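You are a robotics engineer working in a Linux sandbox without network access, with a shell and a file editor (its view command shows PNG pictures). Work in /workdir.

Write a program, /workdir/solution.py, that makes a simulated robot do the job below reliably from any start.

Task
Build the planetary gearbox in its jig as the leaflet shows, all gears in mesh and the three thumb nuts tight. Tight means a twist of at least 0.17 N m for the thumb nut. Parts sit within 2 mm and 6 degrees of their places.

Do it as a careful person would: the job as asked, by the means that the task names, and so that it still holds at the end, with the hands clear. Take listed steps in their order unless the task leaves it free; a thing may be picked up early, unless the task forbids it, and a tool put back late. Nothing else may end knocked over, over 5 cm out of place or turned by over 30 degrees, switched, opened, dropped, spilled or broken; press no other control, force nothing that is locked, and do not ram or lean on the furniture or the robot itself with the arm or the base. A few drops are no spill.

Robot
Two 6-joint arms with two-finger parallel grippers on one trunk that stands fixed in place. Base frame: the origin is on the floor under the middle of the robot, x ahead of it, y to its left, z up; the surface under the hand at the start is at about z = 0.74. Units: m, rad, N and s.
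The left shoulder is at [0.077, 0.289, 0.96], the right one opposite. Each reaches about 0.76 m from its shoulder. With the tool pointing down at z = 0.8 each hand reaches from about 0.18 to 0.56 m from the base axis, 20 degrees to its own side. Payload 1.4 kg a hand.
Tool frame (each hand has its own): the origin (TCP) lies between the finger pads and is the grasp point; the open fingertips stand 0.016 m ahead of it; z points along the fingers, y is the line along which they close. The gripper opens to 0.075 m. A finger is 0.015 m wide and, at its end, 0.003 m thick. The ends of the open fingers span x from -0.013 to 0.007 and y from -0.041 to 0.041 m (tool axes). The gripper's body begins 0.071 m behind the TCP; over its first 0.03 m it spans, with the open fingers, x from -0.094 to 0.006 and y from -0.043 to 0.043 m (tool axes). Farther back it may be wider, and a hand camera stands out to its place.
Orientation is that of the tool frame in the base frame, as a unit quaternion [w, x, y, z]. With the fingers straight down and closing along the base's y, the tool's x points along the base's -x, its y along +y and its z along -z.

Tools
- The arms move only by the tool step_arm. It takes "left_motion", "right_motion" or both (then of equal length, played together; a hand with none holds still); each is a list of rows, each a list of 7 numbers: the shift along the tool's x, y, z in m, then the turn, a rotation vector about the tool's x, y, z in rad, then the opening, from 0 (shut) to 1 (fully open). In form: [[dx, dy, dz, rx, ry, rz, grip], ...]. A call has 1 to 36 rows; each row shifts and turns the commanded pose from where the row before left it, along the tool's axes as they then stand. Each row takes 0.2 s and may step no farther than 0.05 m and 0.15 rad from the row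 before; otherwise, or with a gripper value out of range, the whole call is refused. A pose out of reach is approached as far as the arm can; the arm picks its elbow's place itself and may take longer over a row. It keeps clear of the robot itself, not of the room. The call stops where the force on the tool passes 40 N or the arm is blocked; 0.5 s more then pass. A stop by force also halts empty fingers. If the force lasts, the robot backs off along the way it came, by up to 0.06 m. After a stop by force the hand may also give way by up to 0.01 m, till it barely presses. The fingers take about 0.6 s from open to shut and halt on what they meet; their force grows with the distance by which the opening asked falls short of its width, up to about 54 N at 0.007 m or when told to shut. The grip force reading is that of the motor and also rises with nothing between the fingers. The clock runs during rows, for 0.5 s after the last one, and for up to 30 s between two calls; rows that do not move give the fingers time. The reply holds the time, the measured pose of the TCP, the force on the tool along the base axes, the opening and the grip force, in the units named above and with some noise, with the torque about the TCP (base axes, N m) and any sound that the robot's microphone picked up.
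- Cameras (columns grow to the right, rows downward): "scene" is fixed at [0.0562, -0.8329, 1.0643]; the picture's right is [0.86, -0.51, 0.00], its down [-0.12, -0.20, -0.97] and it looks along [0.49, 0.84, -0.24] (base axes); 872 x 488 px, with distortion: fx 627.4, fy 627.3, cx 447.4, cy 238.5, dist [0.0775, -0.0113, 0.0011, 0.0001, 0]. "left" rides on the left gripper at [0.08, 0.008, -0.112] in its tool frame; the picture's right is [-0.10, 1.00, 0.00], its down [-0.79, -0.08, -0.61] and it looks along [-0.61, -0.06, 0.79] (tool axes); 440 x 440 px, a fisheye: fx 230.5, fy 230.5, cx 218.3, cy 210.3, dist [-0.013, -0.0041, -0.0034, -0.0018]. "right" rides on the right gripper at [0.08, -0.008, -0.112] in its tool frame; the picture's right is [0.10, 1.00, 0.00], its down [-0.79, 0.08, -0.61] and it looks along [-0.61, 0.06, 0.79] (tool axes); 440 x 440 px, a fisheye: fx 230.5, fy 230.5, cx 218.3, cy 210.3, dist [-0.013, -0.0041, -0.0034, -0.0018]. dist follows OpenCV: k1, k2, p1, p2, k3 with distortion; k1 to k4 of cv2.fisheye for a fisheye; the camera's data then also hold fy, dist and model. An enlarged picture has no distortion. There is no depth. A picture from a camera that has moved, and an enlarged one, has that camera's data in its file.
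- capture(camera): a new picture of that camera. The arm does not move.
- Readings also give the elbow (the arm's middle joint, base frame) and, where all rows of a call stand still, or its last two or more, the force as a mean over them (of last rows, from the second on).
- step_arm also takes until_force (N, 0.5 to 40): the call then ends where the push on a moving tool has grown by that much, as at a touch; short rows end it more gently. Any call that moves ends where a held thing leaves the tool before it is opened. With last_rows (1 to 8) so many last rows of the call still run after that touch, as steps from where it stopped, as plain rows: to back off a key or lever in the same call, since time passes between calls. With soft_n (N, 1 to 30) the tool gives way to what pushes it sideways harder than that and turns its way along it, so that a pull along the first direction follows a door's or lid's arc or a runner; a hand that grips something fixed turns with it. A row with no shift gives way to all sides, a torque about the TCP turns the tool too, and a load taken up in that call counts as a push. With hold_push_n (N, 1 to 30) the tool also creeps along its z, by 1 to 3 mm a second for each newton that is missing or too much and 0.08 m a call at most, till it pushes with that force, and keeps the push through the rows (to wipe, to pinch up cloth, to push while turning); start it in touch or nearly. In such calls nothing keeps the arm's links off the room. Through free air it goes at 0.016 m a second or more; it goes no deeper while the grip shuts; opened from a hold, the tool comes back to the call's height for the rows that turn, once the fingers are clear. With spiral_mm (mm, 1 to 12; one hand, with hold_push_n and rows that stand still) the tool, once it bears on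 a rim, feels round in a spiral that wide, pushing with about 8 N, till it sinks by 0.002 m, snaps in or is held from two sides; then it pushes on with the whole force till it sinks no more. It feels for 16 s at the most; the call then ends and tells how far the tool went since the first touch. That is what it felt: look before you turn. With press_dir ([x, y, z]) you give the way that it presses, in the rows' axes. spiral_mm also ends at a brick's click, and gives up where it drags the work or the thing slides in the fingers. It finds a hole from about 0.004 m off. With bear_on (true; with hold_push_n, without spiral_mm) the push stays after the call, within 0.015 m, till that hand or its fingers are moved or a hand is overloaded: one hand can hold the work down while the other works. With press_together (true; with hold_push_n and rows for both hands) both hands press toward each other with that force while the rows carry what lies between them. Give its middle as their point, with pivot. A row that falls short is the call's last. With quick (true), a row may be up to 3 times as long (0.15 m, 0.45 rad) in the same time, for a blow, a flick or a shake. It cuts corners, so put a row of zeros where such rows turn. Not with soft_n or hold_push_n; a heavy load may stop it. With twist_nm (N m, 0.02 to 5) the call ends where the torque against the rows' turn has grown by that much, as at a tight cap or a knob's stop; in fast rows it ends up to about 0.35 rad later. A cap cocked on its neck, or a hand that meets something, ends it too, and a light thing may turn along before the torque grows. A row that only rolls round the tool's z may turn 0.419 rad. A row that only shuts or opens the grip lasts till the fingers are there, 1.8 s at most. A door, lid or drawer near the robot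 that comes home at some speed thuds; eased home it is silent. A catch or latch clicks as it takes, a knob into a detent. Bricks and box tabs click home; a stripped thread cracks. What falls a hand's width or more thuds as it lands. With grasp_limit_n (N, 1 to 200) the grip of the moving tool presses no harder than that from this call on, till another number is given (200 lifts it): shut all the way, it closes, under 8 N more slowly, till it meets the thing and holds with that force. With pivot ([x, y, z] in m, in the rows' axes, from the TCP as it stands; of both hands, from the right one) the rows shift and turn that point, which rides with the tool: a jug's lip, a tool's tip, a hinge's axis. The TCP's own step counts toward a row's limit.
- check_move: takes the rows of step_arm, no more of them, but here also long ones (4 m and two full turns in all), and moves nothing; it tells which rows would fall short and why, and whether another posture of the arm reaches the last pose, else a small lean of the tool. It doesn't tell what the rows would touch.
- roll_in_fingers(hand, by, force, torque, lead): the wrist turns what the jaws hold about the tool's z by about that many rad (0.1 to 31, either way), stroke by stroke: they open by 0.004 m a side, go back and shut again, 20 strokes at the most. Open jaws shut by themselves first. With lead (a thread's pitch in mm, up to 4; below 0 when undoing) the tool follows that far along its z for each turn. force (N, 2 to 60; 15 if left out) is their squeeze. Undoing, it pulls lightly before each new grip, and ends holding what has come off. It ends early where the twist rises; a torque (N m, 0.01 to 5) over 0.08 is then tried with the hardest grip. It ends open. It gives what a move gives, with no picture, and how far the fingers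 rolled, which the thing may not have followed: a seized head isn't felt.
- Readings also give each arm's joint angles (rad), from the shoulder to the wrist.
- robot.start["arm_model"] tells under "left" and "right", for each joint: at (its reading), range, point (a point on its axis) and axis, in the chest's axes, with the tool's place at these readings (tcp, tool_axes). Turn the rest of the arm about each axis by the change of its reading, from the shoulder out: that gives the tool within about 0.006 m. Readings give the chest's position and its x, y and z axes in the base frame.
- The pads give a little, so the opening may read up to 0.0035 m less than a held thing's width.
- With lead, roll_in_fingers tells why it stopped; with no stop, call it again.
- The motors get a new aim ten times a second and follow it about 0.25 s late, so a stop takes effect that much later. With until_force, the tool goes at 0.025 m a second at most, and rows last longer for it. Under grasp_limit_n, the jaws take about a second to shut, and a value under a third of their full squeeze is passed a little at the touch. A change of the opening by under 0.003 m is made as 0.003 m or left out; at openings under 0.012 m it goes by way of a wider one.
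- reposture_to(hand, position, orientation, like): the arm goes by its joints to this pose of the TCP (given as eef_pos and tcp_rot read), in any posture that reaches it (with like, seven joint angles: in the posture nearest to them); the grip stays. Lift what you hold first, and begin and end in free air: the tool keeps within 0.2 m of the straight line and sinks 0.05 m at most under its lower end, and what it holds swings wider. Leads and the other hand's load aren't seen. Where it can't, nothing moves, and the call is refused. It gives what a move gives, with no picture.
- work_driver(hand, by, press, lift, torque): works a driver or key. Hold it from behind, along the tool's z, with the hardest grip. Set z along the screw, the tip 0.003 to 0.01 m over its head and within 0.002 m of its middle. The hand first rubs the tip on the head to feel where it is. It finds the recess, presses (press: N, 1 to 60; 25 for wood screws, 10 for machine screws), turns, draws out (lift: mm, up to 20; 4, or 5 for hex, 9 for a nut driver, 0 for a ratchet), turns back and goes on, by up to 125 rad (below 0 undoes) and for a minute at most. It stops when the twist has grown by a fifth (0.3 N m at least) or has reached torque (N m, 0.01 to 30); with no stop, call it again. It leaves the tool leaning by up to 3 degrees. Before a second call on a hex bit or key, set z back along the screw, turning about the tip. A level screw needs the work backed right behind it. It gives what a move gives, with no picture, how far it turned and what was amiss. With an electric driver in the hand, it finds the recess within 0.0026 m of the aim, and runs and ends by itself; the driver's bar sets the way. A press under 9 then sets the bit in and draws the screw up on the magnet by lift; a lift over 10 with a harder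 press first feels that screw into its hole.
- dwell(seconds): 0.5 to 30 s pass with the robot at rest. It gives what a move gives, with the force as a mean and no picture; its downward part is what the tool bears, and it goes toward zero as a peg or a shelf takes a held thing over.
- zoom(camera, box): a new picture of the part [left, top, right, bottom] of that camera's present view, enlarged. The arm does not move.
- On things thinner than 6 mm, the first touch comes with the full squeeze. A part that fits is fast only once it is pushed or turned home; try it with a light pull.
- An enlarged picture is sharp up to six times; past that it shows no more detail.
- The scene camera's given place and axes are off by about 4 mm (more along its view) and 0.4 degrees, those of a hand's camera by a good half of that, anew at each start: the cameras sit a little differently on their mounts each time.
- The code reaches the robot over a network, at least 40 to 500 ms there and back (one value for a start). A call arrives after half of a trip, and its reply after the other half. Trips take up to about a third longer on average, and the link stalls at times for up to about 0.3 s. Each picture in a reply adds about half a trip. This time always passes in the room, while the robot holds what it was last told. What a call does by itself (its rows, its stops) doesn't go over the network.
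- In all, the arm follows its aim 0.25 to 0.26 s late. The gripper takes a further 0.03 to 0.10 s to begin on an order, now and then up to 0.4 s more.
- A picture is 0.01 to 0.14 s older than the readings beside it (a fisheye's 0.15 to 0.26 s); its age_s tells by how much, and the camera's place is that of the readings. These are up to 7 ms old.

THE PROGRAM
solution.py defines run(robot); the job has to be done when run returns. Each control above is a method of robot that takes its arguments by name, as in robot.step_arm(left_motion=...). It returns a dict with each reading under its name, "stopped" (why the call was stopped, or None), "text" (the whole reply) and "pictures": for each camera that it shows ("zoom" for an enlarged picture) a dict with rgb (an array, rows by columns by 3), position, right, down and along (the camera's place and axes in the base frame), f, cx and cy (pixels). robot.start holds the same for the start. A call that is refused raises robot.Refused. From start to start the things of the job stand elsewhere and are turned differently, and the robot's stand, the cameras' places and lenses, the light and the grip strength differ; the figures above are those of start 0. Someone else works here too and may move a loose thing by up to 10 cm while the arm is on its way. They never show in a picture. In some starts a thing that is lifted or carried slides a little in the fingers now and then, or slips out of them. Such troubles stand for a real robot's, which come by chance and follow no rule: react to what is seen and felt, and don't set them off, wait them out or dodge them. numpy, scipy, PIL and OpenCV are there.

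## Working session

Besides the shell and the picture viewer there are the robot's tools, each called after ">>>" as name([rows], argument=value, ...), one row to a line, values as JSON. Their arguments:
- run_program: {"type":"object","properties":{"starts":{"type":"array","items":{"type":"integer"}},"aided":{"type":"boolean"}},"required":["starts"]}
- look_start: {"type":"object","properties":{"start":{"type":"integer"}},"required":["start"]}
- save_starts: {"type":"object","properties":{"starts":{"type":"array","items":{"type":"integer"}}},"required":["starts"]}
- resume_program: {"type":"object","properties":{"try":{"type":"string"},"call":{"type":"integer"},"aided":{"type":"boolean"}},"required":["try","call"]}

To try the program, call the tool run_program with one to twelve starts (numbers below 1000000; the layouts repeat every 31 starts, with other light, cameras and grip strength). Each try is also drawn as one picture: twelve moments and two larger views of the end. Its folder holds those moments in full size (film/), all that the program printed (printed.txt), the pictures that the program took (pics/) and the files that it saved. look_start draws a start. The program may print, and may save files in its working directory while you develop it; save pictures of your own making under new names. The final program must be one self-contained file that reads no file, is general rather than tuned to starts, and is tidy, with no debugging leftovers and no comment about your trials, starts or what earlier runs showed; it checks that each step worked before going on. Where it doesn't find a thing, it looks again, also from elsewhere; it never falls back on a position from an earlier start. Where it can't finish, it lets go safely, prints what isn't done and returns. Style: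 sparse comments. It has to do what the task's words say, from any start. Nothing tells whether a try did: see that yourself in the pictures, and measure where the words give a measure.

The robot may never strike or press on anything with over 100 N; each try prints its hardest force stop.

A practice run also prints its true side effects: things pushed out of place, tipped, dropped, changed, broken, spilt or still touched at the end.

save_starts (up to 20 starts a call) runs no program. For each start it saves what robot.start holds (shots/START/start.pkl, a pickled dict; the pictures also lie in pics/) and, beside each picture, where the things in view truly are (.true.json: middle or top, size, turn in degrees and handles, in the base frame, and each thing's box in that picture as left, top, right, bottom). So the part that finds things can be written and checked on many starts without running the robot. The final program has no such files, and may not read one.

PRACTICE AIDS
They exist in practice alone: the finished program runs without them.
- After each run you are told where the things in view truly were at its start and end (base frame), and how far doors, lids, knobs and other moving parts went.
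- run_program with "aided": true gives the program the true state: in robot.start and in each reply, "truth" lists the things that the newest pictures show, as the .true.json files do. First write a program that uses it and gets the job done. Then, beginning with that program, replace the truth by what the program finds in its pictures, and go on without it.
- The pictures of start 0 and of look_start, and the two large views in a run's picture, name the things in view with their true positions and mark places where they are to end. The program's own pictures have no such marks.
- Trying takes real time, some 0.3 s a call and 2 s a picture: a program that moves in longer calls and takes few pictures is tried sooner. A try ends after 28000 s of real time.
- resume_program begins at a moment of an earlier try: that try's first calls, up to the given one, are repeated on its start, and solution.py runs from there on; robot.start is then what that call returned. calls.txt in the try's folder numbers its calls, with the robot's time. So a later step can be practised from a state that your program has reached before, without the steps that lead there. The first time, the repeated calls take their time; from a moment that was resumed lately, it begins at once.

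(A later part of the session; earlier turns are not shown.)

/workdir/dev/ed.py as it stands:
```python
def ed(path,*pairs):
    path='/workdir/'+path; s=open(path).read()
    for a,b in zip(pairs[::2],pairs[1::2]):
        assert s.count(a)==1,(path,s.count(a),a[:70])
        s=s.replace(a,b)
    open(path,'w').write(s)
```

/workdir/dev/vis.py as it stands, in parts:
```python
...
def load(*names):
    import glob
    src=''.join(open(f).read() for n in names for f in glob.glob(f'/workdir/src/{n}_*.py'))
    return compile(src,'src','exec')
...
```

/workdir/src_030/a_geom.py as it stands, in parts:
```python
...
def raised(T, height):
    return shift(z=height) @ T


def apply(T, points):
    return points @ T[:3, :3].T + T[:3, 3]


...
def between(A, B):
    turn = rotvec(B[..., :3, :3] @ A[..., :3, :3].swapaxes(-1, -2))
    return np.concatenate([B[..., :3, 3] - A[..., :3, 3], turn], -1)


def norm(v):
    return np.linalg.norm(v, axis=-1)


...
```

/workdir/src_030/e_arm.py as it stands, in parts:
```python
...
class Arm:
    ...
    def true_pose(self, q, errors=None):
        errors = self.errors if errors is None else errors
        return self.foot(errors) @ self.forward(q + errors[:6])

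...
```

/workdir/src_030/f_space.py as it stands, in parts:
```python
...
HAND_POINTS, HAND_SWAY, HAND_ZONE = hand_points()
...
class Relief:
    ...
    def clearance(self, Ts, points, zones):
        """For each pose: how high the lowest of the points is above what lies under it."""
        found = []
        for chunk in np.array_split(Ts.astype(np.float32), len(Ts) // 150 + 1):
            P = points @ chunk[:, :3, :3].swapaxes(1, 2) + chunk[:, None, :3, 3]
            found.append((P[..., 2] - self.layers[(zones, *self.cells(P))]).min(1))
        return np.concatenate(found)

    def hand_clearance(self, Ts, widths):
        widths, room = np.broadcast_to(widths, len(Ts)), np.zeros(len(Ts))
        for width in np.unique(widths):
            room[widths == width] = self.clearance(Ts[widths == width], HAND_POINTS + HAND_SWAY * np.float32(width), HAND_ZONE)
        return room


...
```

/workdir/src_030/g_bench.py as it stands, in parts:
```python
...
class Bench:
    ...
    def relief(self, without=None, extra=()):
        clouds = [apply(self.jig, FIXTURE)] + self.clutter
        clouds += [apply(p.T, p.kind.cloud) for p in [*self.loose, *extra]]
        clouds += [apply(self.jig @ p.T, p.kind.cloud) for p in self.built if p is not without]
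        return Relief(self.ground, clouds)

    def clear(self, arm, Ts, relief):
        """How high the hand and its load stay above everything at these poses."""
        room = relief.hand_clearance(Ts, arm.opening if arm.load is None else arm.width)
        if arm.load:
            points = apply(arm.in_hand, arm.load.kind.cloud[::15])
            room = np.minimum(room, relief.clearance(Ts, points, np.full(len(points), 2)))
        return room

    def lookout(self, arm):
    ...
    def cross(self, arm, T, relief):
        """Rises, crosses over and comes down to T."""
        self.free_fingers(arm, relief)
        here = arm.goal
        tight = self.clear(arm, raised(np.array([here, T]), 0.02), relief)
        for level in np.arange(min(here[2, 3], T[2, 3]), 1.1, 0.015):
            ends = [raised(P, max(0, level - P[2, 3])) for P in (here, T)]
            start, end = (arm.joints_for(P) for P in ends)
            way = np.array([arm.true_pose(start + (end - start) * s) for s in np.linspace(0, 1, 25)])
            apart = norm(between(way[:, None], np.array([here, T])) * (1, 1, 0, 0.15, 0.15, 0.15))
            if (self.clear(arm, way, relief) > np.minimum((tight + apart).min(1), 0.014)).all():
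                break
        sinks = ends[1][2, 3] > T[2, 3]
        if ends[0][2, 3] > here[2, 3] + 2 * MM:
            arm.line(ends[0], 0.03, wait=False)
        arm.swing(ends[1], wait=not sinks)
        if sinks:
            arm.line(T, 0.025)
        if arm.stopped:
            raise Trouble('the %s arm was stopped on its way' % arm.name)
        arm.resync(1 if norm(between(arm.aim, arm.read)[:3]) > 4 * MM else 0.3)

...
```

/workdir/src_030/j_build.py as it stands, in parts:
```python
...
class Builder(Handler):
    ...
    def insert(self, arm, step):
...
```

```bash
cd /workdir; cat src/e_arm.py src/h_scout.py
```

```text
# ---------------------------------------------------------------- arms

UPPER_ARM, FOREARM, ELBOW_BEND, WRIST = 0.264, 0.2523, 0.2403, 0.0739
HAND = np.array([0.044, 0, 0.1663])
LOWEST = np.array([-2.583, -1.536, 0.38, -1.536, 0.035, -2.059])
HIGHEST = np.array([3.019, 2.059, 2.85, 1.536, 3.107, 2.059])
# Expected size of an arm's errors: joint zeros, the place and turn of its foot, the turn of its camera.
ERRORS = np.r_[np.array([1.5, 1.5, 1.5, 3, 3, 3]) * DEG, leeway(2.5, 0.5, 0.1), np.full(3, 0.3 * DEG)]


class Arm:
    """Poses are true ones in the base frame; 'read' and 'aim' are in the terms of the motors."""

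    def __init__(self, robot, name):
        self.robot, self.name, self.side = robot, name, 1 if name == 'right' else -1
        self.shoulder = np.array(robot.start['chest position']) + (0.06, -0.3 * self.side, 0)
        self.home = pose(pointing(0, 0), (0.27, -0.44 * self.side, 1.0))
        self.errors, self.sightings, self.shots = np.zeros(len(ERRORS)), [], []
        self.take(robot.start)
        self.aim, self.opening, self.pending = self.read, self.width, []
        self.lens = robot.start['pictures'][name]
        self.given_mount = self.seat = inv(self.read) @ camera_pose(self.lens)
        self.load, self.in_hand = None, None

    def take(self, reply):
        w, x, y, z = reply[self.name + '_tcp_rot']
        self.read = pose(Rotation.from_quat([x, y, z, w]).as_matrix(), reply[self.name + '_eef_pos'])
        self.joints = np.delete(reply[self.name + '_joint angles'], 2)
        self.width = reply[self.name + '_width']
        self.force, self.torque = (np.array(reply[self.name + key]) for key in ('_wrist_force', '_ft_torque'))
        self.stopped = reply['stopped']

    def forward(self, q):
        q = np.moveaxis(q, -1, 0)
        lower, pitch = q[1] + q[2] - ELBOW_BEND, q[1] + q[2] + q[3]
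        out = 0.02 + UPPER_ARM * np.sin(q[1]) + FOREARM * np.sin(lower) + WRIST * np.sin(pitch)
        up = UPPER_ARM * np.cos(q[1]) + FOREARM * np.cos(lower) + WRIST * np.cos(pitch)
        wrist = np.concatenate([polar(out, self.side * q[0]), up[..., None]], -1)
        R = (about(EZ, self.side * q[0]) @ about(EY, pitch) @ about(EX, self.side * (q[4] - np.pi / 2))
             @ about(EZ, self.side * q[5]))
        return pose(R, self.shoulder + wrist + R @ HAND)

    def inverse(self, T, straightest=0.0):
        wrist = T[..., :3, 3] - T[..., :3, :3] @ HAND - self.shoulder
        heading = np.arctan2(wrist[..., 1], wrist[..., 0])
        M = about(EZ, -heading) @ T[..., :3, :3]
        pitch = np.arctan2(M[..., 0, 2], M[..., 2, 2]) % (2 * np.pi)
        out, up = norm(wrist[..., :2]) - 0.02 - WRIST * np.sin(pitch), wrist[..., 2] - WRIST * np.cos(pitch)
        fold = np.arccos(np.clip((out ** 2 + up ** 2 - UPPER_ARM ** 2 - FOREARM ** 2) / (2 * UPPER_ARM * FOREARM), -1, 1))
        fold = np.maximum(fold, straightest - ELBOW_BEND)
        lean = np.arctan2(out, up) - np.arctan2(FOREARM * np.sin(fold), UPPER_ARM + FOREARM * np.cos(fold))
        return np.stack([self.side * heading, lean, fold + ELBOW_BEND, pitch - lean - fold - ELBOW_BEND,
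                         np.pi / 2 - self.side * np.arcsin(np.clip(M[..., 1, 2], -1, 1)),
                         self.side * np.arctan2(M[..., 1, 0], M[..., 1, 1])], -1)

    def foot(self, errors):
        return moved(pose(p=self.shoulder), errors[6:12]) @ pose(p=-self.shoulder)

    def true_pose(self, q, errors=None):
        errors = self.errors if errors is None else errors
        return self.foot(errors) @ self.forward(q + errors[:6])

    def joints_for(self, T):
        q = self.inverse(inv(self.foot(self.errors)) @ T, LOWEST[2] + self.errors[2])
        return np.clip(q - self.errors[:6], LOWEST, HIGHEST)

    def slack(self, T):
        """How far the joints stay from their limits at these poses; zero is out of reach."""
        q = self.joints_for(T)
        return np.minimum(q - LOWEST, HIGHEST - q).min(-1)

    def stretched(self, T):
        """Whether the elbow is so straight just over these poses that the arm strays from its aim."""
        return self.joints_for(raised(T, 0.025))[..., 2] < 46 * DEG

    @property
    def pose(self):
        return self.true_pose(self.joints) @ inv(self.forward(self.joints)) @ self.read

    @property
    def mount(self):
        return pose(rot(self.errors[12:])) @ self.seat

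    # motion

    def play(self, aims, wait=True, **options):
        """Sends rows that lead through these poses; without wait they are kept for the next call."""
        for aim in aims:
            self.pending.append((self.aim, aim, self.opening))
            self.aim = aim
        while wait and self.pending:
            starts, ends, openings = map(np.array, zip(*self.pending[:36]))
            del self.pending[:36]
            steps = inv(starts) @ ends
            rows = np.c_[steps[:, :3, 3], rotvec(steps[:, :3, :3]), np.clip(openings / SPAN, 0, 1)]
            try:
                self.take(self.robot.step_arm(**{self.name + '_motion': rows.tolist()}, **options))
            except self.robot.Refused as refusal:
                self.aim, self.pending = starts[0], []
                raise Trouble('a move was refused: %s' % refusal)
            if self.stopped:
                way = np.concatenate([moved(starts, between(starts, ends) * s) for s in np.linspace(0, 1, 11)])
                self.aim, self.pending = way[np.argmin(norm(between(way, self.read) / leeway(10, 5, 5)))], []
                self.resync(norm(between(self.aim, self.read) / leeway(3, 2, 2)) > 1)

    def pause(self, rows):
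        self.play([self.aim] * rows)

    def resync(self, share):
        """Takes the command to be nearer to the reading, so that the next move makes up for the difference."""
        self.aim = moved(self.aim, between(self.aim, self.read) * share)

    def follow(self, path, pace=0.03, turn=0.13, ease=True, wait=True, **options):
        """Runs along the joint angles given as a function of 0..1, at so many m and rad a row."""
        dense = self.forward(path(np.linspace(0, 1, 41)))
        steps = between(dense[:-1], dense[1:])
        lead = between(dense[0], self.aim)
        need = max(norm(steps[:, :3]).max() * 40 / pace, norm(steps[:, 3:]).max() * 40 / turn)
        need += max(norm(lead[:3]) / pace, norm(lead[3:]) / turn)
        speed = np.r_[0.5, np.ones(int(need)), 0.5, [0.15, 0] * wait] if ease else np.ones(int(need) + 1)
        s = np.cumsum(speed) / speed.sum()
        self.play(moved(self.forward(path(s)), np.outer(1 - s, lead)), wait, **options)

    @property
    def goal(self):
        return self.true_pose(self.inverse(self.aim))

    def line(self, T, pace=0.02, **options):
        start = self.goal
        self.follow(lambda s: self.joints_for(moved(start, np.outer(s, between(start, T)))), pace, **options)

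    def swing(self, T, **options):
        start, end = self.inverse(self.aim), self.joints_for(T)
        self.follow(lambda s: start + np.outer(s, end - start), 0.045, **options)

    def press(self, depth):
        self.line(shift(*pressing(self.goal) * depth) @ self.goal, ease=False, wait=False)

    def orbit(self, centre, angle, **options):
        """Turns the tool about the upright through a point."""
        start = shift(*-centre) @ self.goal
        self.follow(lambda s: self.joints_for(shift(*centre) @ spin(angle * s) @ start), **options)

    def settle(self, T, within, rise, tries=3):
        """Corrects for the soft joints until the tool is at T."""
        for _ in range(tries):
            off = between(T, self.pose)
            if norm(off[:2]) < within and abs(off[2]) < rise and norm(off[3:]) < 1 * DEG:
                return
            self.resync(0.6)
            self.line(T, ease=False)

    def approach(self, T):
        """Comes down by stages to just over T, so that the joints' friction acts as it will on the way on."""
        for height in (5 * MM, 2.5 * MM):
            self.line(raised(T, height), 0.004, ease=False)
            self.resync(0.6)
        self.line(raised(T, 1.5 * MM), ease=False)
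        self.settle(raised(T, 1.5 * MM), 0.5 * MM, 1.2 * MM)

    def lower(self, T, push=7):
        """Goes down to T unless something is in the way, and tells how far above it the tool ends."""
        deeper = 0.0
        for _ in range(3):
            self.line(raised(T, -deeper), 0.005, ease=False, until_force=push)
            height = self.pose[2, 3] - T[2, 3]
            if self.stopped or height < 1 * MM or self.force[2] > push:
                break
            deeper += min(height, 3 * MM)
        return height

    def grip(self, opening, squeeze=None, wait=True):
        self.opening = opening
        self.play([self.aim], wait, **({'grasp_limit_n': squeeze} if squeeze else {}))

    # pictures

    def look(self, point, radius):
        X = apply(inv(self.pose @ self.mount), np.asarray(point))
        angle = np.arctan2(norm(X[:2]), X[2])
        spot = (self.lens['cx'], self.lens['cy']) + unit(X[:2]) * self.lens['f'] * angle
        size = np.array(self.lens['rgb'].shape[1::-1])
        half = int(np.clip(self.lens['f'] * np.arctan(radius / norm(X)), size[0] / 12, size[0] * 0.36))
        spot = np.clip(np.round(spot), half, size - half)
        picture = self.robot.zoom(camera=self.name, box=[int(v) for v in (*(spot - half), *(spot + half))])['pictures']['zoom']
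        tool = self.pose @ inv(self.read) @ self.read_at(picture)
        view = View(picture['rgb'], picture['f'], picture['cx'], picture['cy'], tool @ self.mount)
        view.tool = tool
        view.hand = self.outline(view, tool)
        return view

    def read_at(self, picture):
        """The tool's reading at a picture: its camera's place, less what that is always off from the readings."""
        read = camera_pose(picture) @ inv(self.given_mount)
        self.shots.append(np.c_[read[:3, :3], np.eye(3), (read - self.read)[:3, 3]])
        rows = np.vstack(self.shots)
        return shift(*-rows[-3:, :6] @ np.linalg.lstsq(rows[:, :6], rows[:, 6], rcond=0.01)[0]) @ read

    def outline(self, view, T):
        """The depth of this hand in a view, drawn a little large."""
        hand = view.cover([(mesh, T) for mesh in (Mesh(finger_solids(self.width)), PALM, CAMERA_POD)])
        return cv2.erode(depth_of(hand), np.ones((7, 7)))

    def find_fingers(self, view):
        """Corrects the camera's place on the hand by the picture of the fingers."""
        fingers, free = Mesh(finger_solids(self.width)), leeway(3, 0.05, 0.05)
        cover = depth_of(view.cover([(PALM, view.tool)]))
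        starts = slides(view, fingers, view.tool, edge_maps(view, 2), 30, 2, cover)
        best = max((fit([view], fingers, T, free, (12, 8, 5, 3), [cover]) for _, T in starts), key=lambda f: f.score)
        if best.score > 0.4:
            self.seat = pose(p=-(inv(view.tool) @ best.T)[:3, 3]) @ self.seat
        return best.score > 0.4


def pressing(T):
    """The way to aim for a push straight down: a leaning tool gives way outward."""
    return -EZ - 0.9 * T[:3, 2] * (1, 1, 0)


def camera_pose(picture):
    axes = np.array([picture['right'], picture['down'], picture['along']]).T
    return pose(Rotation.from_matrix(axes).as_matrix(), picture['position'])


def calibrate(arms, jig):
    """Finds the arms' errors and the jig's place from all sightings of the jig."""
    n = len(ERRORS)

    def jig_at(x):
        return pose(about(EZ, x[-1]), (x[-3], x[-2], PLATE))

    def misses(x):
        rows = [x[:-3] / np.tile(ERRORS, len(arms))]
        for k, arm in enumerate(arms):
            if arm.sightings:
                errors = x[k * n:k * n + n]
                joints, seen = map(np.array, zip(*arm.sightings))
                found = arm.true_pose(joints, errors) @ pose(rot(errors[12:])) @ arm.seat @ seen
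                miss = between(found, jig_at(x)) / leeway(0.7, 0.2, 0.2)
                rows.append((miss / (1 + (miss ** 2).mean(1, keepdims=True) / 9) ** 0.25).ravel())
        return np.concatenate(rows)

    x = np.concatenate([arm.errors for arm in arms] + [jig[:2, 3], [yaw_of(jig)]])
    for _ in range(8):
        now = misses(x)
        slopes = np.array([(misses(x + d) - now) / 1e-6 for d in np.eye(len(x)) * 1e-6]).T
        step = np.linalg.lstsq(slopes, -now, rcond=None)[0]
        x += step
        if np.abs(step).max() < 2e-4:
            break
    for k, arm in enumerate(arms):
        arm.errors = x[k * n:k * n + n]
    return jig_at(x)


# ---------------------------------------------------------------- searching the table

DOWN = np.diag([1.0, -1, -1])
SEARCH_ORDER = (RING, SPIDER, OUTPUT_CARRIER, CRANK, INPUT_SUN, MIDDLE_SUN, PLANET, BEARING, MIDDLE_CARRIER, NUT)
DRAB = (MIDDLE_CARRIER, NUT)


def convincing(kind, found, expected):
    if expected:
        return found.score > 0.32 and found.colour > 0.08 and found.merit > 0.46
    if kind is NUT:
        return found.count > 60 and found.score > (0.38 if found.contrasts[-1] > 0.35 else 0.5)
    if found.score > 0.3 and found.colour > 0.5 and found.count > 60 and kind not in DRAB:
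        return True
    return found.score > 0.4 and found.colour > 0.1 and found.merit > 0.6


class Scout(Bench):
    def lacking(self, kind):
        return KIT[kind] - sum(p.kind is kind for p in self.loose + self.built + [a.load for a in self.arms if a.load])

    def rested(self, kind, T, view):
        """Slides a part along the line of sight toward the board or the table, if it seems to lie on them."""
        sight = apply(T, kind.mesh.middle) - view.T[:3, 3]
        way = np.linspace(-0.025, 0.025, 41)[:, None] * sight
        points = apply(T, kind.cloud[::7]) + way[:, None]
        u, v, _ = np.moveaxis(apply(inv(self.jig), points), -1, 0)
        inland = np.minimum(BOARD_SIZE[0] - np.abs(u), BOARD_SIZE[1] - np.abs(v)) - 2 * MM
        gaps = np.minimum(points[..., 2] - TABLE, np.maximum(points[..., 2] - BOARD, -inland)).min(1)
        if gaps[0] < 0 or gaps[-1] > 0 or norm((T - self.jig)[:2, 3]) < 0.06 or kind in (MIDDLE_CARRIER, SPIDER):
            return T
        return shift(*way[np.argmin(np.abs(gaps))] / (1 + (0.2 / sight[2]) ** 2)) @ T

    def identify(self, arm, view, kind, middle, reach, starts=(), sought=None):
        """The fit of such a part about there, other than the known ones, or None if nothing is enough like it."""
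        known = [(p.middle, 0.012) for p in self.loose if p.kind is kind and p is not sought]
        known += [(apply(self.jig, p.middle), 0.022 if kind is NUT else 0.012) for p in self.built if p.kind is kind]
        cover = self.hidden(view, arm, base=True)
        for found in match(view, kind, guesses(view, kind, middle, reach) + list(starts), cover):
            if all(norm(apply(found.T, kind.mesh.middle) - other) > apart for other, apart in known):
                expected = any(alike(kind, found.T, T, 0.01, 14 * DEG) for T in starts)
                found.T = self.rested(kind, found.T, view)
                low = apply(found.T, kind.mesh.points)[:, 2].min()
                return found if convincing(kind, found, expected) and TABLE - 0.012 < low < PLATE + 0.07 else None

    def scan(self, middle, unlike, keen):
        """Looks at a patch of the table and takes a closer look at whatever has the colour of a missing part."""
        arm, view = self.view_of(middle, 0.33, 0.145, unlike)
        top = view.turned(DOWN, middle, MM, 165)
        distance = top.T[2, 3] - middle[2]
        jig = top.cover([(BASE, self.jig)] + [(p.mesh, self.jig @ p.T) for p in self.built])
        levels = np.maximum(top.T[2, 3] - depth_of(jig) + 0.006, middle[2])
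        spots = top.on_level(np.dstack(np.meshgrid(np.arange(top.w), np.arange(top.h))), levels[..., None])
        u, v, _ = np.moveaxis(apply(inv(self.jig), spots), -1, 0)
        heap = np.maximum(colour_map(top, 'teal', distance), colour_map(top, 'yellow', distance)) > 0.3
        heap = cv2.morphologyEx((heap & (top.hand > distance) & (np.abs(v) > 0.36)).astype(np.uint8), cv2.MORPH_OPEN, disc(20))
        self.clutter.append(spots[heap > 0][::3] + (0, 0, 0.07))
        free = (top.hand > distance) & (u > TABLE_EDGE) & (u < 0.165) & (np.abs(v) < 0.52) & (cv2.dilate(heap, disc(40)) == 0)

        def apart_from(cover, rim):
            return cv2.dilate((cover > 0).astype(np.uint8), disc(rim)) == 0

        free &= apart_from(top.cover([(p.mesh, p.T) for p in self.loose]), 5)
        fixture = top.cover([(STANDS, self.jig)]) + jig * ((levels < PLATE + 0.004) | (not keen))
        for kind in SEARCH_ORDER:
            if self.lacking(kind) < 1:
                continue
            colour, size = colour_map(top, kind.colour, distance), kind.mesh.radius
            if kind is NUT:
                colour = cv2.morphologyEx(cv2.morphologyEx(colour, cv2.MORPH_CLOSE, disc(5)), cv2.MORPH_OPEN, disc(7))
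            alike_in_jig = top.cover([(p.mesh, self.jig @ p.T) for p in self.built if p.kind.colour == kind.colour])
            colour = colour * apart_from(alike_in_jig + fixture * (kind in DRAB), 3)
            least = {NUT: 0.25 if keen else 0.6, PLANET: 0.08, BEARING: 0.08}.get(kind, 0.25)
            for _ in range(8):
                colour *= free
                amount = cv2.blur(colour, (15, 15)) * (colour > 0)
                if self.lacking(kind) < 1 or amount.max() < least:
                    break
                seed = spot = spots[np.unravel_index(amount.argmax(), amount.shape)]
                for _ in range(6):
                    weights = colour * (norm(spots - spot) < size * 1.1)
                    spot = np.tensordot(weights, spots, 2) / weights.sum()
                colour[(norm(spots - seed) < 0.011) | (norm(spots - spot) < size)] = 0
                found = self.identify(arm, arm.look(spot, size * 1.3 + 0.012), kind, spot, size * 0.6 + 0.005)
                if found:
                    self.loose.append(Part(kind, found.T))
                    free &= apart_from(top.draw(kind.mesh, found.T), 5)
        return view

    def survey(self, kinds, near=None):
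        """Searches until no part of these kinds is missing: first near a point, then all over, then from other sides."""
        def tiles(columns):
            return [apply(self.jig, np.array([u, v, BOARD + 0.006 - PLATE]))
                    for k, v in enumerate(columns) for u in (-0.11, 0.08)[::(-1) ** k]]

        first, second = tiles((-0.33, -0.11, 0.11, 0.33)), tiles((-0.42, -0.21, 0, 0.21, 0.42))
        if near is not None:
            near = np.r_[near[:2], BOARD + 0.006]
            first, second = ([near] + sorted(group, key=lambda p: norm(p - near)) for group in (first, second))
        seen = []
        for k, middle in enumerate(first + second + first + second):
            if all(self.lacking(kind) < 1 for kind in kinds):
                return
            try:
                unlike = [view for at, view in seen if norm(at - middle) < 0.01]
                seen.append((middle, self.scan(middle, unlike, k >= len(first) or (k == 0 and near is not None))))
            except Trouble:
                continue
```

```bash
cd /workdir; cat dev/hook.py dev/exp9.py dev/build.sh dev/t54.py dev/fn.sh dev/tq.sh; cat dev/near.py
```

```text
# ---- development hooks
import pickle, time, os, sys, functools, traceback
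NOW=[0.0]; LOG=[]; TRUTH=[]; CALLS=[0]; T0=time.time()
START=int(os.environ.get('MOCK_START') or (os.getcwd().split('start')[-1] if 'start' in os.getcwd() else 0))
def fmt(x):
    if isinstance(x,np.ndarray): return '['+' '.join('%.1f'%v for v in x.ravel())+']'
    if isinstance(x,(float,np.floating)): return '%.2f'%x
    return str(x)
def say(*a):
    with open('trace.txt','a') as f: print('[%6.1f #%d r%d]'%(NOW[0],CALLS[0],time.time()-T0),*[fmt(x) for x in a],file=f)
np.set_printoptions(suppress=True,linewidth=200)
def wrap_(cls,name):
    def deco(f):
        orig=getattr(cls,name)
        setattr(cls,name,lambda *a,**k: f(orig,*a,**k))
    return deco
@wrap_(Arm,'take')
def _(o,self,reply):
    o(self,reply); NOW[0]=reply['time']
    LOG.append((NOW[0],self.name,self.read,getattr(self,'aim',None),self.force,self.torque,self.width,self.joints))
    if reply['stopped']: say('STOP',reply['stopped'][:130])
    extra=[l[:200] for l in reply['text'].split('\n') if l and l!=reply['stopped'] and not l.startswith(('time','left_','right_','chest','left joints allow','right joints allow','stops so far'))]
    if extra: say('TEXT',extra)
def slim(v): return {k:x for k,x in v.__dict__.items() if k not in('soft','hand','colours')}
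def mm6(d): return np.r_[d[:3]*1e3,d[3:]/DEG]
KNOWN=[]; BENCH=[None]
def watch(things):
    for t in things:
        if 'centre' not in t: continue
        if t['name']=='ring gear' and t['centre'][2]>0.78 and t.get('tilt',0)<2: continue
        c=np.array(t['centre']); same=[k for k in KNOWN if k['name']==t['name']]
        near=min(same,key=lambda k:norm(np.array(k['centre'])-c),default=None)
        d=norm(np.array(near['centre'])-c) if near else 9
        if d<2.2*MM and abs(near.get('tilt',0)-t.get('tilt',0))<3: continue
        if BENCH[0] and any(a.load and norm(apply(a.pose@a.in_hand,a.load.mesh.middle)-c)<0.014 for a in BENCH[0].arms): continue
        if d<0.012 or (near and len(same)>={'planet gear':6,'ring gear':2,'thumb nut':3}.get(t['name'],1) and 'planet' not in t['name'] and 'nut' not in t['name']): KNOWN.remove(near)
        KNOWN.append(t)
        if BENCH[0] and NOW[0]>60: say('    TRUE',t['name'],apply(inv(BENCH[0].jig),c)*1e3,'yaw %.0f'%wrap(t.get('yaw',0)-yaw_of(BENCH[0].jig)/DEG,360),'tilt',t.get('tilt'))
@wrap_(Bench,'__init__')
def _(o,self,robot): o(self,robot); BENCH[0]=self
class Spy:
    def __init__(s,r): s.r=r; s.start=r.start; s.Refused=r.Refused; TRUTH[:]=r.start.get('truth',[]); watch(TRUTH)
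    def __getattr__(s,n):
        f=getattr(s.r,n)
        def g(**k):
            r=f(**k); CALLS[0]+=1
            if r.get('truth'): TRUTH[:]=r['truth']; watch(r['truth'])
            return r
        return g
NV=[0]; LASTVIEW=[None]
def keep(tag,view,bodies=(),**extra):
    os.makedirs('v',exist_ok=True); NV[0]+=1; name='v/%03d_%s'%(NV[0],tag.replace(' ','_'))
    d=slim(view); d['rgb']=cv2.imencode('.png',view.rgb,[cv2.IMWRITE_PNG_COMPRESSION,1])[1]
    names={id(k.mesh):k.name for k in KIT}; names[id(BASE)]='base'
    pickle.dump(dict(d,bodies=[(names[id(m)],T) for m,T in bodies],time=NOW[0],truth=list(TRUTH),**extra),open(name+'.pkl','wb'))
    return NV[0]
@wrap_(Arm,'look')
def _(o,self,*a):
    v=o(self,*a); v.arm=self.name; v.width=self.width; LASTVIEW[0]=v; return v
MATCHED=[None]; _match=match
def match(*a):
    MATCHED[0]=_match(*a); return MATCHED[0]
def stack(b): return [(p.kind.name,p.T) for p in b.built]
@wrap_(Scout,'identify')
def _(o,self,arm,view,kind,*a,**k):
    r=o(self,arm,view,kind,*a,**k); b=r or MATCHED[0][0]
    n=keep('id '+kind.name,view,[(kind.mesh,b.T)],ok=bool(r),jig=self.jig,built=stack(self))
    say('identify v%d'%n,kind.name,'OK' if r else 'no','edge',b.score,'col',b.colour,'n %d'%b.count,'tilt %.0f'%(tilt_of(b.T)/DEG),apply(inv(self.jig),apply(b.T,kind.mesh.middle))*1e3,'low %.1f'%(apply(b.T,kind.mesh.points)[:,2].min()*1e3))
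    return r
@wrap_(Scout,'scan')
def _(o,self,middle,*a):
    v=o(self,middle,*a); n=keep('scan',v,[(p.mesh,p.T) for p in self.loose],jig=self.jig); say('scan v%d'%n,apply(inv(self.jig),middle)*1e3); return v
KINDS={k.name:k for k in KIT}
def checkpoint(b,tag):
    P=lambda L:[(p.kind.name,p.T) for p in L]
    pickle.dump(dict(jig=b.jig,loose=P(b.loose),built=P(b.built),clutter=b.clutter,arms=[(a.errors,a.seat,a.given_mount,a.lens) for a in b.arms],
        more=[(a.aim,a.opening,None,a.load and a.load.kind.name,a.in_hand) for a in b.arms],calls=CALLS[0],start=dict(b.robot.start),nv=NV[0]),open('state_%s.pkl'%tag,'wb'))
    say('CHECKPOINT',tag,CALLS[0])
def restore(robot,path,cls):
    S=pickle.load(open('/workdir/runs/'+os.environ.get('MOCK_STATE',path),'rb')); robot.start=S['start']; CALLS[0]=S['calls']
    b=cls(robot); b.jig=S['jig']; b.lay_ground(); b.clutter=S['clutter']
    b.loose=[Part(KINDS[n],T) for n,T in S['loose']]; b.built=[Part(KINDS[n],T) for n,T in S.get('built',[])]
    r=robot.dwell(seconds=0.5)
    for k,a in enumerate(b.arms):
        a.errors,a.seat,a.given_mount,a.lens=S['arms'][k]; a.take(r); a.aim=a.read; a.opening=a.width
        if 'more' in S:
            a.aim,a.opening,_,n,a.in_hand=S['more'][k]; a.load=n and Part(KINDS[n],np.eye(4))
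    return b
CRED=[None]; _cred=credible
def credible(*a):
    CRED[0]=_cred(*a); return CRED[0]
@wrap_(Bench,'free_fingers')
def _(o,self,arm,relief):
    z=arm.goal[2,3]; w=arm.width; o(self,arm,relief)
    if arm.goal[2,3]>z+1e-4: say(' FREE FINGERS',(arm.goal[2,3]-z)*1e3,w*1e3,arm.opening*1e3)
@wrap_(Handler,'check_load')
def _(o,self,arm,side=None):
    before=arm.in_hand; r=o(self,arm,side); best=CRED[0]
    if best is not MATCHED[0][0]: say(' NOT CREDIBLE',MATCHED[0][0].score,'n %d'%MATCHED[0][0].count)
    n=keep('held '+arm.load.kind.name,LASTVIEW[0],[(arm.load.mesh,best.T)],jig=self.jig,built=stack(self))
    say('held v%d'%n,arm.load.kind.name,'edge',best.score,'width %.1f'%(arm.width*1e3),'change',mm6(between(before,arm.in_hand)))
    return r
FITS=[]; _fit=fit
def fit(*a):
    f=_fit(*a); FITS.append(f); del FITS[:-20]; return f
_ranged=ranged
def ranged(view,side,mesh,T,cover):
    R=_ranged(view,side,mesh,T,cover); best=max(FITS[-5:],key=lambda f:f.score-8*norm((f.T-T)[:3,3]))
    sight,other=(unit(apply(T,mesh.middle)-v.T[:3,3]) for v in (view,side)); d=apply(best.T,mesh.middle)-apply(T,mesh.middle)
    n=keep('side',side,[(mesh,best.T)],mono=T,cover=cover.clip(0,9).astype(np.float16),eye=view.T)
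    say(' ranged v%d'%n,'no' if R is T else 'by %.1f'%((R-T)[:3,3]@sight*1e3),'edge',best.score,'n %d'%best.count,'miss %.1f'%(d@unit(np.cross(sight,other))*1e3),'angle %.0f'%(np.arccos(sight@other)/DEG)); return R
@wrap_(Bench,'observe')
def _(o,self,arm):
    r=o(self,arm)
    if not r: say(' NO SIDE VIEW')
    return r
@wrap_(Builder,'on_course')
def _(o,self,arm,target):
    r=o(self,arm,target); say(' on course' if r else ' OFF COURSE',mm6(between(target,nearest_twin(arm.load.kind,inv(self.jig)@arm.pose@arm.in_hand,target)))); return r
@wrap_(Arm,'approach')
def _(o,self,T):
    c=CALLS[0]; o(self,T); say(' approach',mm6(between(T,self.pose)),'calls',CALLS[0]-c)
@wrap_(Arm,'orbit')
def _(o,self,centre,angle,*a,**k):
    y=self.pose; o(self,centre,angle,*a,**k)
    if angle<0: say(' orbit %.0f got %.0f'%(angle/DEG,wrap(yaw_of(self.pose@inv(y))-angle)/DEG+angle/DEG),mm6(between(self.goal,self.pose))[:3],'F',self.force,'twist %.3f'%(self.torque+np.cross(self.pose[:3,3]-centre,self.force))[2],'w %.1f'%(self.width*1e3))
@wrap_(Stroke,'turn')
def _(o,self,to,**k):
    arm=self.arm; h=self.heading; o(self,to,**k)
    if to<h and arm.opening==0 and not arm.pending: say(' orbit %.0f got %.0f'%((to-h)/DEG,(self.heading-h)/DEG),mm6(between(self.tool(self.heading),arm.pose))[:3],'F',arm.force,'twist %.3f'%(arm.torque+np.cross(arm.pose[:3,3]-self.axis(self.heading),arm.force))[2],'w %.1f'%(arm.width*1e3),*(['drift',(self.places-self.places[3])[:3]*1e3] if not hasattr(self,'told') else [])); self.told=1
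@wrap_(Stroke,'tighten')
def _(o,self,*a):
    r=o(self,*a); say('TIGHT' if r else 'NOT TIGHT'); return r
@wrap_(Fitter,'best_stroke')
def _(o,self,nut):
    r=o(self,nut); say('SCREW',r.arm.name,'pitch %.0f'%(np.arccos(-r.hold[2,2])/DEG),'range %.0f %.0f'%(r.first/DEG,r.last/DEG),nut.T[:3,3]*1e3); return r
@wrap_(Bench,'fit_jig')
def _(o,self,arm,view,*a):
    f=o(self,arm,view,*a); n=keep('jig',view,[(BASE,f.T)]+[(p.mesh,f.T@p.T) for p in self.built])
    say('jig v%d'%n,'edge',f.score,'n %d'%f.count,'change',mm6(between(self.jig,f.T))); return f
@wrap_(Bench,'track_jig')
def _(o,self,arm,view):
    del FITS[:]; T=o(self,arm,view); f=next((f for f in FITS if f.T is T),None) or max(FITS,key=lambda f:f.score); n=keep('jig',view,[(BASE,f.T if T is None else T)]+[(p.mesh,(f.T if T is None else T)@p.T) for p in self.built])
    d=None if T is None else mm6(between(self.jig,T))
    say('NO JIG v%d'%n if T is None else 'JIG JUMP v%d'%n if norm(d[:3])>6 else 'jig v%d'%n,'edge',f.score,'n %d'%f.count,'change',d); return T
@wrap_(Handler,'clutch')
def _(o,self,part):
    r=o(self,part); say('CLUTCH',part.kind.name,r[0]); return r
@wrap_(Builder,'review')
def _(o,self,arm,side):
    o(self,arm,side); S=sum(self.stage(),[])
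    if S:
        n=keep('review',LASTVIEW[0],[(p.mesh,self.jig@p.T) for p in self.built],jig=self.jig)
        say('review v%d'%n,*['%s %s'%(p.kind.name[:8],fmt(np.r_[p.T[:3,3]*1e3,yaw_of(p.T)/DEG])) for p in S])
@wrap_(Builder,'mesh_error')
def _(o,self):
    e=o(self); say('mesh error',e/DEG); return e
@wrap_(Handler,'pick')
def _(o,self,arm,part,hold,width):
    T=part.T@hold; say('PICK',part.kind.name,arm.name,'lean %.0f'%(np.arccos(-T[2,2])/DEG),'in part %.0f'%(np.arccos(-abs(hold[2,2]) if part.kind.flips and hold[2,3]<0 else -hold[2,2])/DEG),'tilt %.0f'%(tilt_of(part.T)/DEG),'w',width*1e3,'slack',arm.slack(T))
    try: r=o(self,arm,part,hold,width)
    except Trouble: say(' NOT PICKED','width %.1f'%(arm.width*1e3)); raise
    say(' picked' if r else ' NOT PICKED','width %.1f'%(arm.width*1e3),mm6(between(part.T@hold,arm.pose)),arm.force); return r
@wrap_(Arm,'lower')
def _(o,self,T,*a):
    s=mm6(between(T,self.pose)); h=o(self,T,*a); say(' lower',s,'->',mm6(between(T,self.pose)),'F',self.force); return h
@wrap_(Builder,'wiggle')
def _(o,self,arm,P,r):
    o(self,arm,P,r); say(' WIGGLE',r*1e3,mm6(between(P@inv(arm.in_hand),arm.pose)),'F',arm.force)
@wrap_(Builder,'choose')
def _(o,self,arm,step,*a):
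    g,d=o(self,arm,step,*a); T=self.jig@g@inv(arm.in_hand)
    say(' goal',np.r_[g[:3,3]*1e3,yaw_of(step.kind.upward(g))/DEG],'drop',d*1e3,'lean %.0f'%(np.arccos(-T[2,2])/DEG),'slack',arm.slack(T)); return g,d
@wrap_(Builder,'confirm')
def _(o,self,arm,step,part,goal):
    r=o(self,arm,step,part,goal); T=nearest_twin(part.kind,inv(self.jig)@PLACED[0],goal)
    say('PLACED' if r else 'MISPLACED',part.kind.name,mm6(between(goal,T))); return r
PLACED=[None]
@wrap_(Handler,'placed')
def _(o,*a):
    PLACED[0]=o(*a); return PLACED[0]
@wrap_(Handler,'set_down')
def _(o,self,arm,*a):
    say('SET DOWN',arm.load.kind.name); return o(self,arm,*a)
@wrap_(Handler,'release')
def _(o,self,arm):
    say(' release tilt %.0f'%(tilt_of(arm.load.kind.upward(arm.pose@arm.in_hand))/DEG),'lean %.0f'%(np.arccos(-arm.pose[2,2])/DEG)); return o(self,arm)
@wrap_(Fitter,'attempt')
def _(o,self,step,*a):
    if NOW[0]>4500: raise Defeat('dev time cap')
    try: return o(self,step,*a)
    except Trouble as e: say('TROUBLE',e); raise
    except ValueError: say('CRASH caught',traceback.format_exc()); raise
@wrap_(Fitter,'gauge')
def _(o,self,arm,nut):
    r=o(self,arm,nut); b=max(FITS[-6:],key=lambda f:f.score); n=keep('nut',LASTVIEW[0],[(NUT.mesh,b.T)],jig=self.jig); T=inv(self.jig)@b.T
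    say('NUT v%d'%n,b.score,'z %.2f'%(T[2,3]*1e3),(T-nut.T)[:2,3]*1e3,'tilt %.1f'%(tilt_of(T)/DEG),'jig',self.jig[:2,3]*1e3); return r
@wrap_(Builder,'put_in')
def _(o,self,step):
    i=len(self.built); say('=== STEP',i,step.kind.name); o(self,step); checkpoint(self,str(i))
@wrap_(Scout,'survey')
def _(o,self,kinds,near=None):
    say('SURVEY',[k.name for k in kinds] if kinds is not KIT else 'all'); o(self,kinds,near); say('lacking',[(k.name,self.lacking(k)) for k in KIT if self.lacking(k)])
    if kinds is KIT: checkpoint(self,'s')
real_run=run
def guarded(f,robot):
    try: f(Spy(robot))
    except Exception:
        say('CRASH',traceback.format_exc()); print(traceback.format_exc()[-600:])
    pickle.dump(LOG,open('log.pkl','wb')); say('END cpu',time.process_time())
def main(robot):
    if 'MOCK_STATE' not in os.environ: return real_run(robot)
    b=restore(robot,'',Fitter)
    for step in STEPS[len(b.built):int(os.environ.get('UPTO',99))]: b.put_in(step)
    stand_back(b)
def run(robot): guarded(main,robot)
#!/bin/bash
cd /workdir; cat $(LC_ALL=C ls src/*.py) "$@" > solution.py; python dev/lint.py
import sys,pickle,glob,re,time; sys.path.insert(0,'/workdir/dev')
from feas import *
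run,st,t0=sys.argv[1],sys.argv[2],float(sys.argv[3])
b=bench(f'{run}/state_{st}.pkl'); S=pickle.load(open(f'runs/{run}/state_{st}.pkl','rb')); L=pickle.load(open(f'runs/{run}/log.pkl','rb'))
k=next(i for i,l in enumerate(L) if l[0]>t0); name=L[k][1]; arm=b.arms[name=='right']; prev=[l for l in L[:k] if l[1]==name][-1]
arm.read,arm.joints,arm.width=prev[2],prev[7],prev[6]; arm.aim=S['more'][name=='right'][0]; arm.opening=L[k][6]
rel=b.relief(); T=arm.true_pose(arm.inverse(L[k][3])); aims=[]
arm.play=lambda a,wait=True,**o:(aims.extend(a),setattr(arm,'aim',a[-1]))
print('pose-goal',np.round((arm.pose-arm.goal)[:3,3]*1e3,1),'clear now',rel.hand_clearance(arm.pose[None],arm.width))
b.cross(arm,T,rel)
for a in aims[:14]:
    P=arm.true_pose(arm.inverse(a)); pts=apply(P,HAND_POINTS+HAND_SWAY*arm.opening); gap=pts[:,2]-rel.layers[(HAND_ZONE,*rel.cells(pts))]; i=gap.argmin()
    print(np.round(apply(inv(b.jig),P[:3,3])*1e3),'lean %.0f'%(lean_of(P)/DEG),np.round(arm.inverse(a)/DEG),'clear %.1f'%(gap[i]*1e3),np.round(apply(inv(b.jig),pts[i])*1e3),'zone',HAND_ZONE[i],'low %.0f'%((pts[:,2].min()-PLATE)*1e3))
show () 
{ 
    sed -E 's/^\[ *([0-9]+\.[0-9]) #([0-9]+) r([0-9]+)\]/\1/; s/ +/ /g; s/thumb nut/nut/; s/STOP stopped in row ([0-9]+) \((left|right) hand\): (.{0,30}).*/STOP r\1 \3/' runs/$1/trace.txt | awk -v a=$2 -v b=$3 '$1>=a && $1<=b' | grep -v -E "TRUE (ring|planet|output|middle|input|hand)| ranged |review${4:+|$4}" | cut -c1-140
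}
#!/bin/bash
# tq.sh RUN FROM [n] [skip]: compact trace; X = regex to drop
sed -n "/$2/,\$p" /workdir/runs/$1/trace.txt | grep -v -E "TRUE ring|^\[.*\] jig v|CHECKPOINT| ranged | review | approach |review v${X:+|$X}" | sed -E 's/^\[ *([0-9]+)\.[0-9] #([0-9]+) r([0-9]+)\]/\1/; s/thumb nut/nut/; s/STOP stopped in row ([0-9]+) \((left|right) hand\): (.{0,30}).*/STOP r\1 \3/; s/is not where it was thought to be/lost/; s/identify/id/; s/ +/ /g' | cut -c1-${W:-130} | tail -n +${4:-1} | head -${3:-60}
import re,glob,sys
NAME={'bearing':'output bearing','output carrier':'output carrier','middle sun':'middle sun gear','planet':'planet gear','ring':'ring gear','middle carrier':'middle carrier','input sun':'input sun gear','spider':'gearbox spider','thumb nut':'thumb nut','crank':'hand crank'}
for f in sorted(sum((glob.glob('runs/%s*/trace.txt'%a) for a in sys.argv[1:]),[])):
    L=open(f).read().split('\n'); kind=None; out=[]; last=''; seen=set()
    for l in L:
        m=re.search(r'=== STEP (\d+) (.*)',l)
        if m: kind=NAME[m[2]]; st=int(m[1])
        m=re.search(r'^\[ *([\d.]+) .*TRUE (.*?) \[(.*)\] yaw (\S+) tilt (\S+)',l)
        if not m:
            if l.startswith('[') and not re.search(r'jig v|ranged|review|held v|CHECKP',l): last=re.sub(r'^\[.*?\] +','',l).split(' ')[0]
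            continue
        if kind is None: continue
        t=int(float(m[1])); u,v,z=map(float,m[3].split()); tilt=float(m[5]) if m[5]!='None' else 0; inj=u*u+v*v<60**2
        if t in seen: continue
        if inj and m[2]=='output bearing' and st>0 and 1.5<tilt<178.5: out.append('%d s%d BASE%.0f(%s)'%(t,st,tilt,last)); seen.add(t)
        elif inj and m[2] in('output carrier','middle carrier') and m[2]!=kind and tilt>4.5 and st>(1 if 'out' in m[2] else 7): out.append('%d s%d %s%.0f(%s)'%(t,st,m[2][:3],tilt,last)); seen.add(t)
        elif not inj and m[2]!=kind and m[2] not in('ring gear',): out.append('%d s%d %s(%s)'%(t,st,m[2].split()[-2 if 'gear' in m[2][-4:] else -1],last)); seen.add(t)
    print(f[5:-10].replace('_start','/'),'; '.join(out[:14]))
```

```bash
cd /workdir/dev; cat > /tmp/e1.py <<'EOF'
import sys; sys.path.insert(0,'/workdir/dev')
from ed import ed
ed('src/g_bench.py','''        """How high the hand and its load stay above everything at these poses."""
        room = relief.hand_clearance(Ts, arm.opening if arm.load is None else arm.width)
        if arm.load:
            points = apply(arm.in_hand, arm.load.kind.cloud[::15])
            room = np.minimum(room, relief.clearance(Ts, points, np.full(len(points), 2)))
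        return room
''','''        """How high the hand and its load stay above everything near them at these poses."""
        points = HAND_POINTS + HAND_SWAY * np.float32(arm.width if arm.load else arm.opening)
        if arm.load:
            points = np.vstack([points, apply(arm.in_hand, arm.load.kind.cloud[::15]).astype(np.float32)])
        return relief.clearance(Ts, points, np.full(len(points), 2))
''','''        tight = self.clear(arm, raised(np.array([here, T]), 0.02), relief)
''','','''            way = np.array([arm.true_pose(start + (end - start) * s) for s in np.linspace(0, 1, 25)])
            apart = norm(between(way[:, None], np.array([here, T])) * (1, 1, 0, 0.15, 0.15, 0.15))
            if (self.clear(arm, way, relief) > np.minimum((tight + apart).min(1), 0.014)).all():
                break
''','''            way = arm.true_pose(np.linspace(start, end, int(np.abs(end - start).sum() / 0.04) + 8))
            if self.clear(arm, way, relief).min() > 0.01:
                break
''')
EOF
python /tmp/e1.py; cd ..; dev/build.sh dev/hook.py dev/exp9.py; cat dev/feas.py | head -30; OMP_NUM_THREADS=1 python dev/t54.py 030_start216 10 595; cat src/a_geom.py
```

```text
ATTR? told
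# python dev/feas.py STATE kind n : feasibility of grasps for random resting poses
import sys,pickle,time; sys.path.insert(0,'/workdir/dev')
from vis import load
exec(load('a','b','c','d','dd','e','f','g','h','i','j','k'))
from scipy.spatial import ConvexHull
KINDS={k.name:k for k in KIT}
class R0:
    Refused=Exception
def bench(path):
    S=pickle.load(open('/workdir/runs/'+path,'rb')); r=R0(); r.start=S['start']; b=Fitter(r); b.jig=S['jig']; b.lay_ground(); b.clutter=S['clutter']
    b.loose=[Part(KINDS[n],T) for n,T in S['loose']]; b.built=[Part(KINDS[n],T) for n,T in S.get('built',[])]
    for k,a in enumerate(b.arms): a.errors,a.seat,a.given_mount,a.lens=S['arms'][k]
    return b
def stable(kind):
    P=kind.mesh.points; H=ConvexHull(P); c=kind.cloud.mean(0); out=[]
    for eq,tri in zip(H.equations,H.simplices):
        n=eq[:3]; foot=c-n*(n@c+eq[3]); A=P[tri]; w=np.linalg.lstsq(np.vstack([A.T,np.ones(3)*0.01]),np.r_[foot,0.01],rcond=None)[0]
        if w.min()>-0.02:
            R=aligning(n,-EZ); t=round(tilt_of(pose(R))/DEG/6)
            if t not in [o[0] for o in out]: out.append((t,R))
    return [R for t,R in sorted(out,key=lambda o:o[0])]
if __name__=='__main__':
    b=bench(sys.argv[1]); kind=KINDS[sys.argv[2]]; step=next(s for s in STEPS[len(b.built):] if s.kind is kind); rng=np.random.default_rng(1)
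    t=time.time(); g=grasps_of(kind); print(len(g.T),'grasps %.1fs'%(time.time()-t))
    part=[p for p in b.loose if p.kind is kind][0]; t=time.time(); placing=b.placing(step); plan=lambda p:b.best_grasp(p,placing); r=plan(part); print('as it lies: %.1f'%r[0],r[1].name,'w',r[4],'lean %.0f'%(np.arccos(-(part.T@r[3])[2,2])/DEG),'%.1fs'%(time.time()-t))
    b.loose.remove(part); rel=b.relief(); u0,u1,v0,v1=map(float,sys.argv[4:8]) if len(sys.argv)>4 else (-0.2,0.15,-0.35,0.35)
    for R in stable(kind):
        res=[]
        while len(res)<int(sys.argv[3]):
            at=apply(b.jig,np.array([rng.uniform(u0,u1),rng.uniform(v0,v1),0])); RR=about(EZ,rng.uniform(0,7))@R
pose-goal [ 2.8 -0.8 -1.7] clear now [0.03549182]
[-17.  23.  83.] lean 43 [34. 56. 57. 23. 86. -4.] clear 47.8 [ 5. 44. 68.] zone 0 low 69
[-17.  23. 104.] lean 43 [34. 55. 53. 27. 86. -4.] clear 68.9 [ 6. 44. 89.] zone 0 low 90
[-17.  23. 115.] lean 43 [34. 55. 51. 30. 86. -4.] clear 79.5 [  6.  44. 100.] zone 0 low 100
[-16.  36. 110.] lean 41 [33. 55. 52. 31. 85. -3.] clear 76.2 [-30.   9.  96.] zone 0 low 95
[-15.  61. 103.] lean 38 [30. 54. 53. 34. 84.  0.] clear 57.4 [-23.  28.  95.] zone 0 low 86
[-16.  85.  97.] lean 35 [27. 54. 53. 36. 82.  3.] clear 66.2 [-27.  54.  86.] zone 0 low 78
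[-18. 109.  91.] lean 32 [25. 54. 54. 39. 81.  6.] clear 94.1 [ -7. 134.  70.] zone 0 low 71
[-22. 132.  87.] lean 29 [22. 54. 55. 42. 79.  9.] clear 88.3 [-14. 157.  65.] zone 0 low 65
[-26. 155.  83.] lean 27 [20. 53. 56. 45. 78. 12.] clear 83.7 [-20. 181.  60.] zone 0 low 60
[-32. 176.  80.] lean 24 [17. 53. 56. 47. 77. 15.] clear 80.2 [-29. 202.  57.] zone 0 low 57
[-38. 197.  79.] lean 22 [14. 53. 57. 50. 75. 18.] clear 77.9 [-40. 222.  55.] zone 0 low 55
[-45. 217.  78.] lean 21 [12. 53. 58. 53. 74. 21.] clear 76.9 [-51. 241.  54.] zone 0 low 54
[-53. 236.  78.] lean 19 [ 9. 52. 59. 55. 72. 24.] clear 77.1 [-62. 259.  54.] zone 0 low 54
[-61. 253.  79.] lean 19 [ 6. 52. 60. 58. 71. 27.] clear 78.4 [-66. 278.  55.] zone 0 low 55
"""Builds the two-stage planetary gearbox in its jig, guided by the hand cameras."""
import itertools

import cv2
import numpy as np
from scipy.spatial.transform import Rotation

MM = 1e-3
DEG = np.pi / 180
EX, EY, EZ = np.eye(3)


class Trouble(Exception):
    """A try did not work out."""


class Defeat(Exception):
    """There is no point in trying again."""


# ---------------------------------------------------------------- rigid motions

def rot(v):
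    return Rotation.from_rotvec(np.array(v, float).reshape(-1, 3)).as_matrix().reshape(np.shape(v) + (3,))


def rotvec(R):
    return Rotation.from_matrix(np.array(R).reshape(-1, 3, 3)).as_rotvec().reshape(np.shape(R)[:-1])


def pose(R=np.eye(3), p=(0, 0, 0)):
    T = np.zeros(np.broadcast_shapes(np.shape(R)[:-2], np.shape(p)[:-1]) + (4, 4))
    T[..., :3, :3], T[..., :3, 3], T[..., 3, 3] = R, p, 1
    return T


def inv(T):
    R = T[..., :3, :3].swapaxes(-1, -2)
    return pose(R, -(R @ T[..., :3, 3:])[..., 0])


def shift(x=0.0, y=0.0, z=0.0):
    return pose(p=(x, y, z))


def about(axis, angle):
    return rot(np.multiply.outer(angle, axis))


def spin(angle):
    return pose(about(EZ, angle))


def raised(T, height):
    return shift(z=height) @ T


def apply(T, points):
    return points @ T[:3, :3].T + T[:3, 3]


def moved(T, step):
    """T shifted by step[:3] and turned about its own origin by step[3:], in the outer axes."""
    return pose(rot(step[..., 3:]) @ T[..., :3, :3], T[..., :3, 3] + step[..., :3])


def between(A, B):
    turn = rotvec(B[..., :3, :3] @ A[..., :3, :3].swapaxes(-1, -2))
    return np.concatenate([B[..., :3, 3] - A[..., :3, 3], turn], -1)


def norm(v):
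    return np.linalg.norm(v, axis=-1)


def unit(v):
    return v / np.maximum(norm(v), 1e-12)[..., None]


def wrap(angle, period=2 * np.pi):
    return (angle + period / 2) % period - period / 2


def tilt_of(T):
    return np.arccos(np.clip(T[..., 2, 2], -1, 1))


def yaw_of(T):
    return np.arctan2(T[..., 1, 0] - T[..., 0, 1], T[..., 0, 0] + T[..., 1, 1])


def aligning(a, b):
    """The least rotation that takes direction a to b."""
    axis = np.cross(a, b)
    angle = np.arctan2(norm(axis), np.dot(a, b))
    if norm(axis) < 1e-9:
        axis = np.cross(a, EX if abs(a[0]) < 0.9 else EY)
    return rot(unit(axis) * angle)


def polar(radius, angle):
    return np.stack([radius * np.cos(angle), radius * np.sin(angle)], -1)


def leeway(shift_mm, tilt_deg, turn_deg, rise_mm=None):
    """How far a pose may be off, per axis."""
    rise_mm = shift_mm if rise_mm is None else rise_mm
    return np.array([shift_mm * MM, shift_mm * MM, rise_mm * MM, tilt_deg * DEG, tilt_deg * DEG, turn_deg * DEG])


def pointing(heading, pitch):
    """A tool that points down, leans by pitch toward the heading, and closes across it."""
    return about(EZ, heading) @ about(EY, -np.asarray(pitch)) @ np.diag([-1.0, 1, -1])
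```

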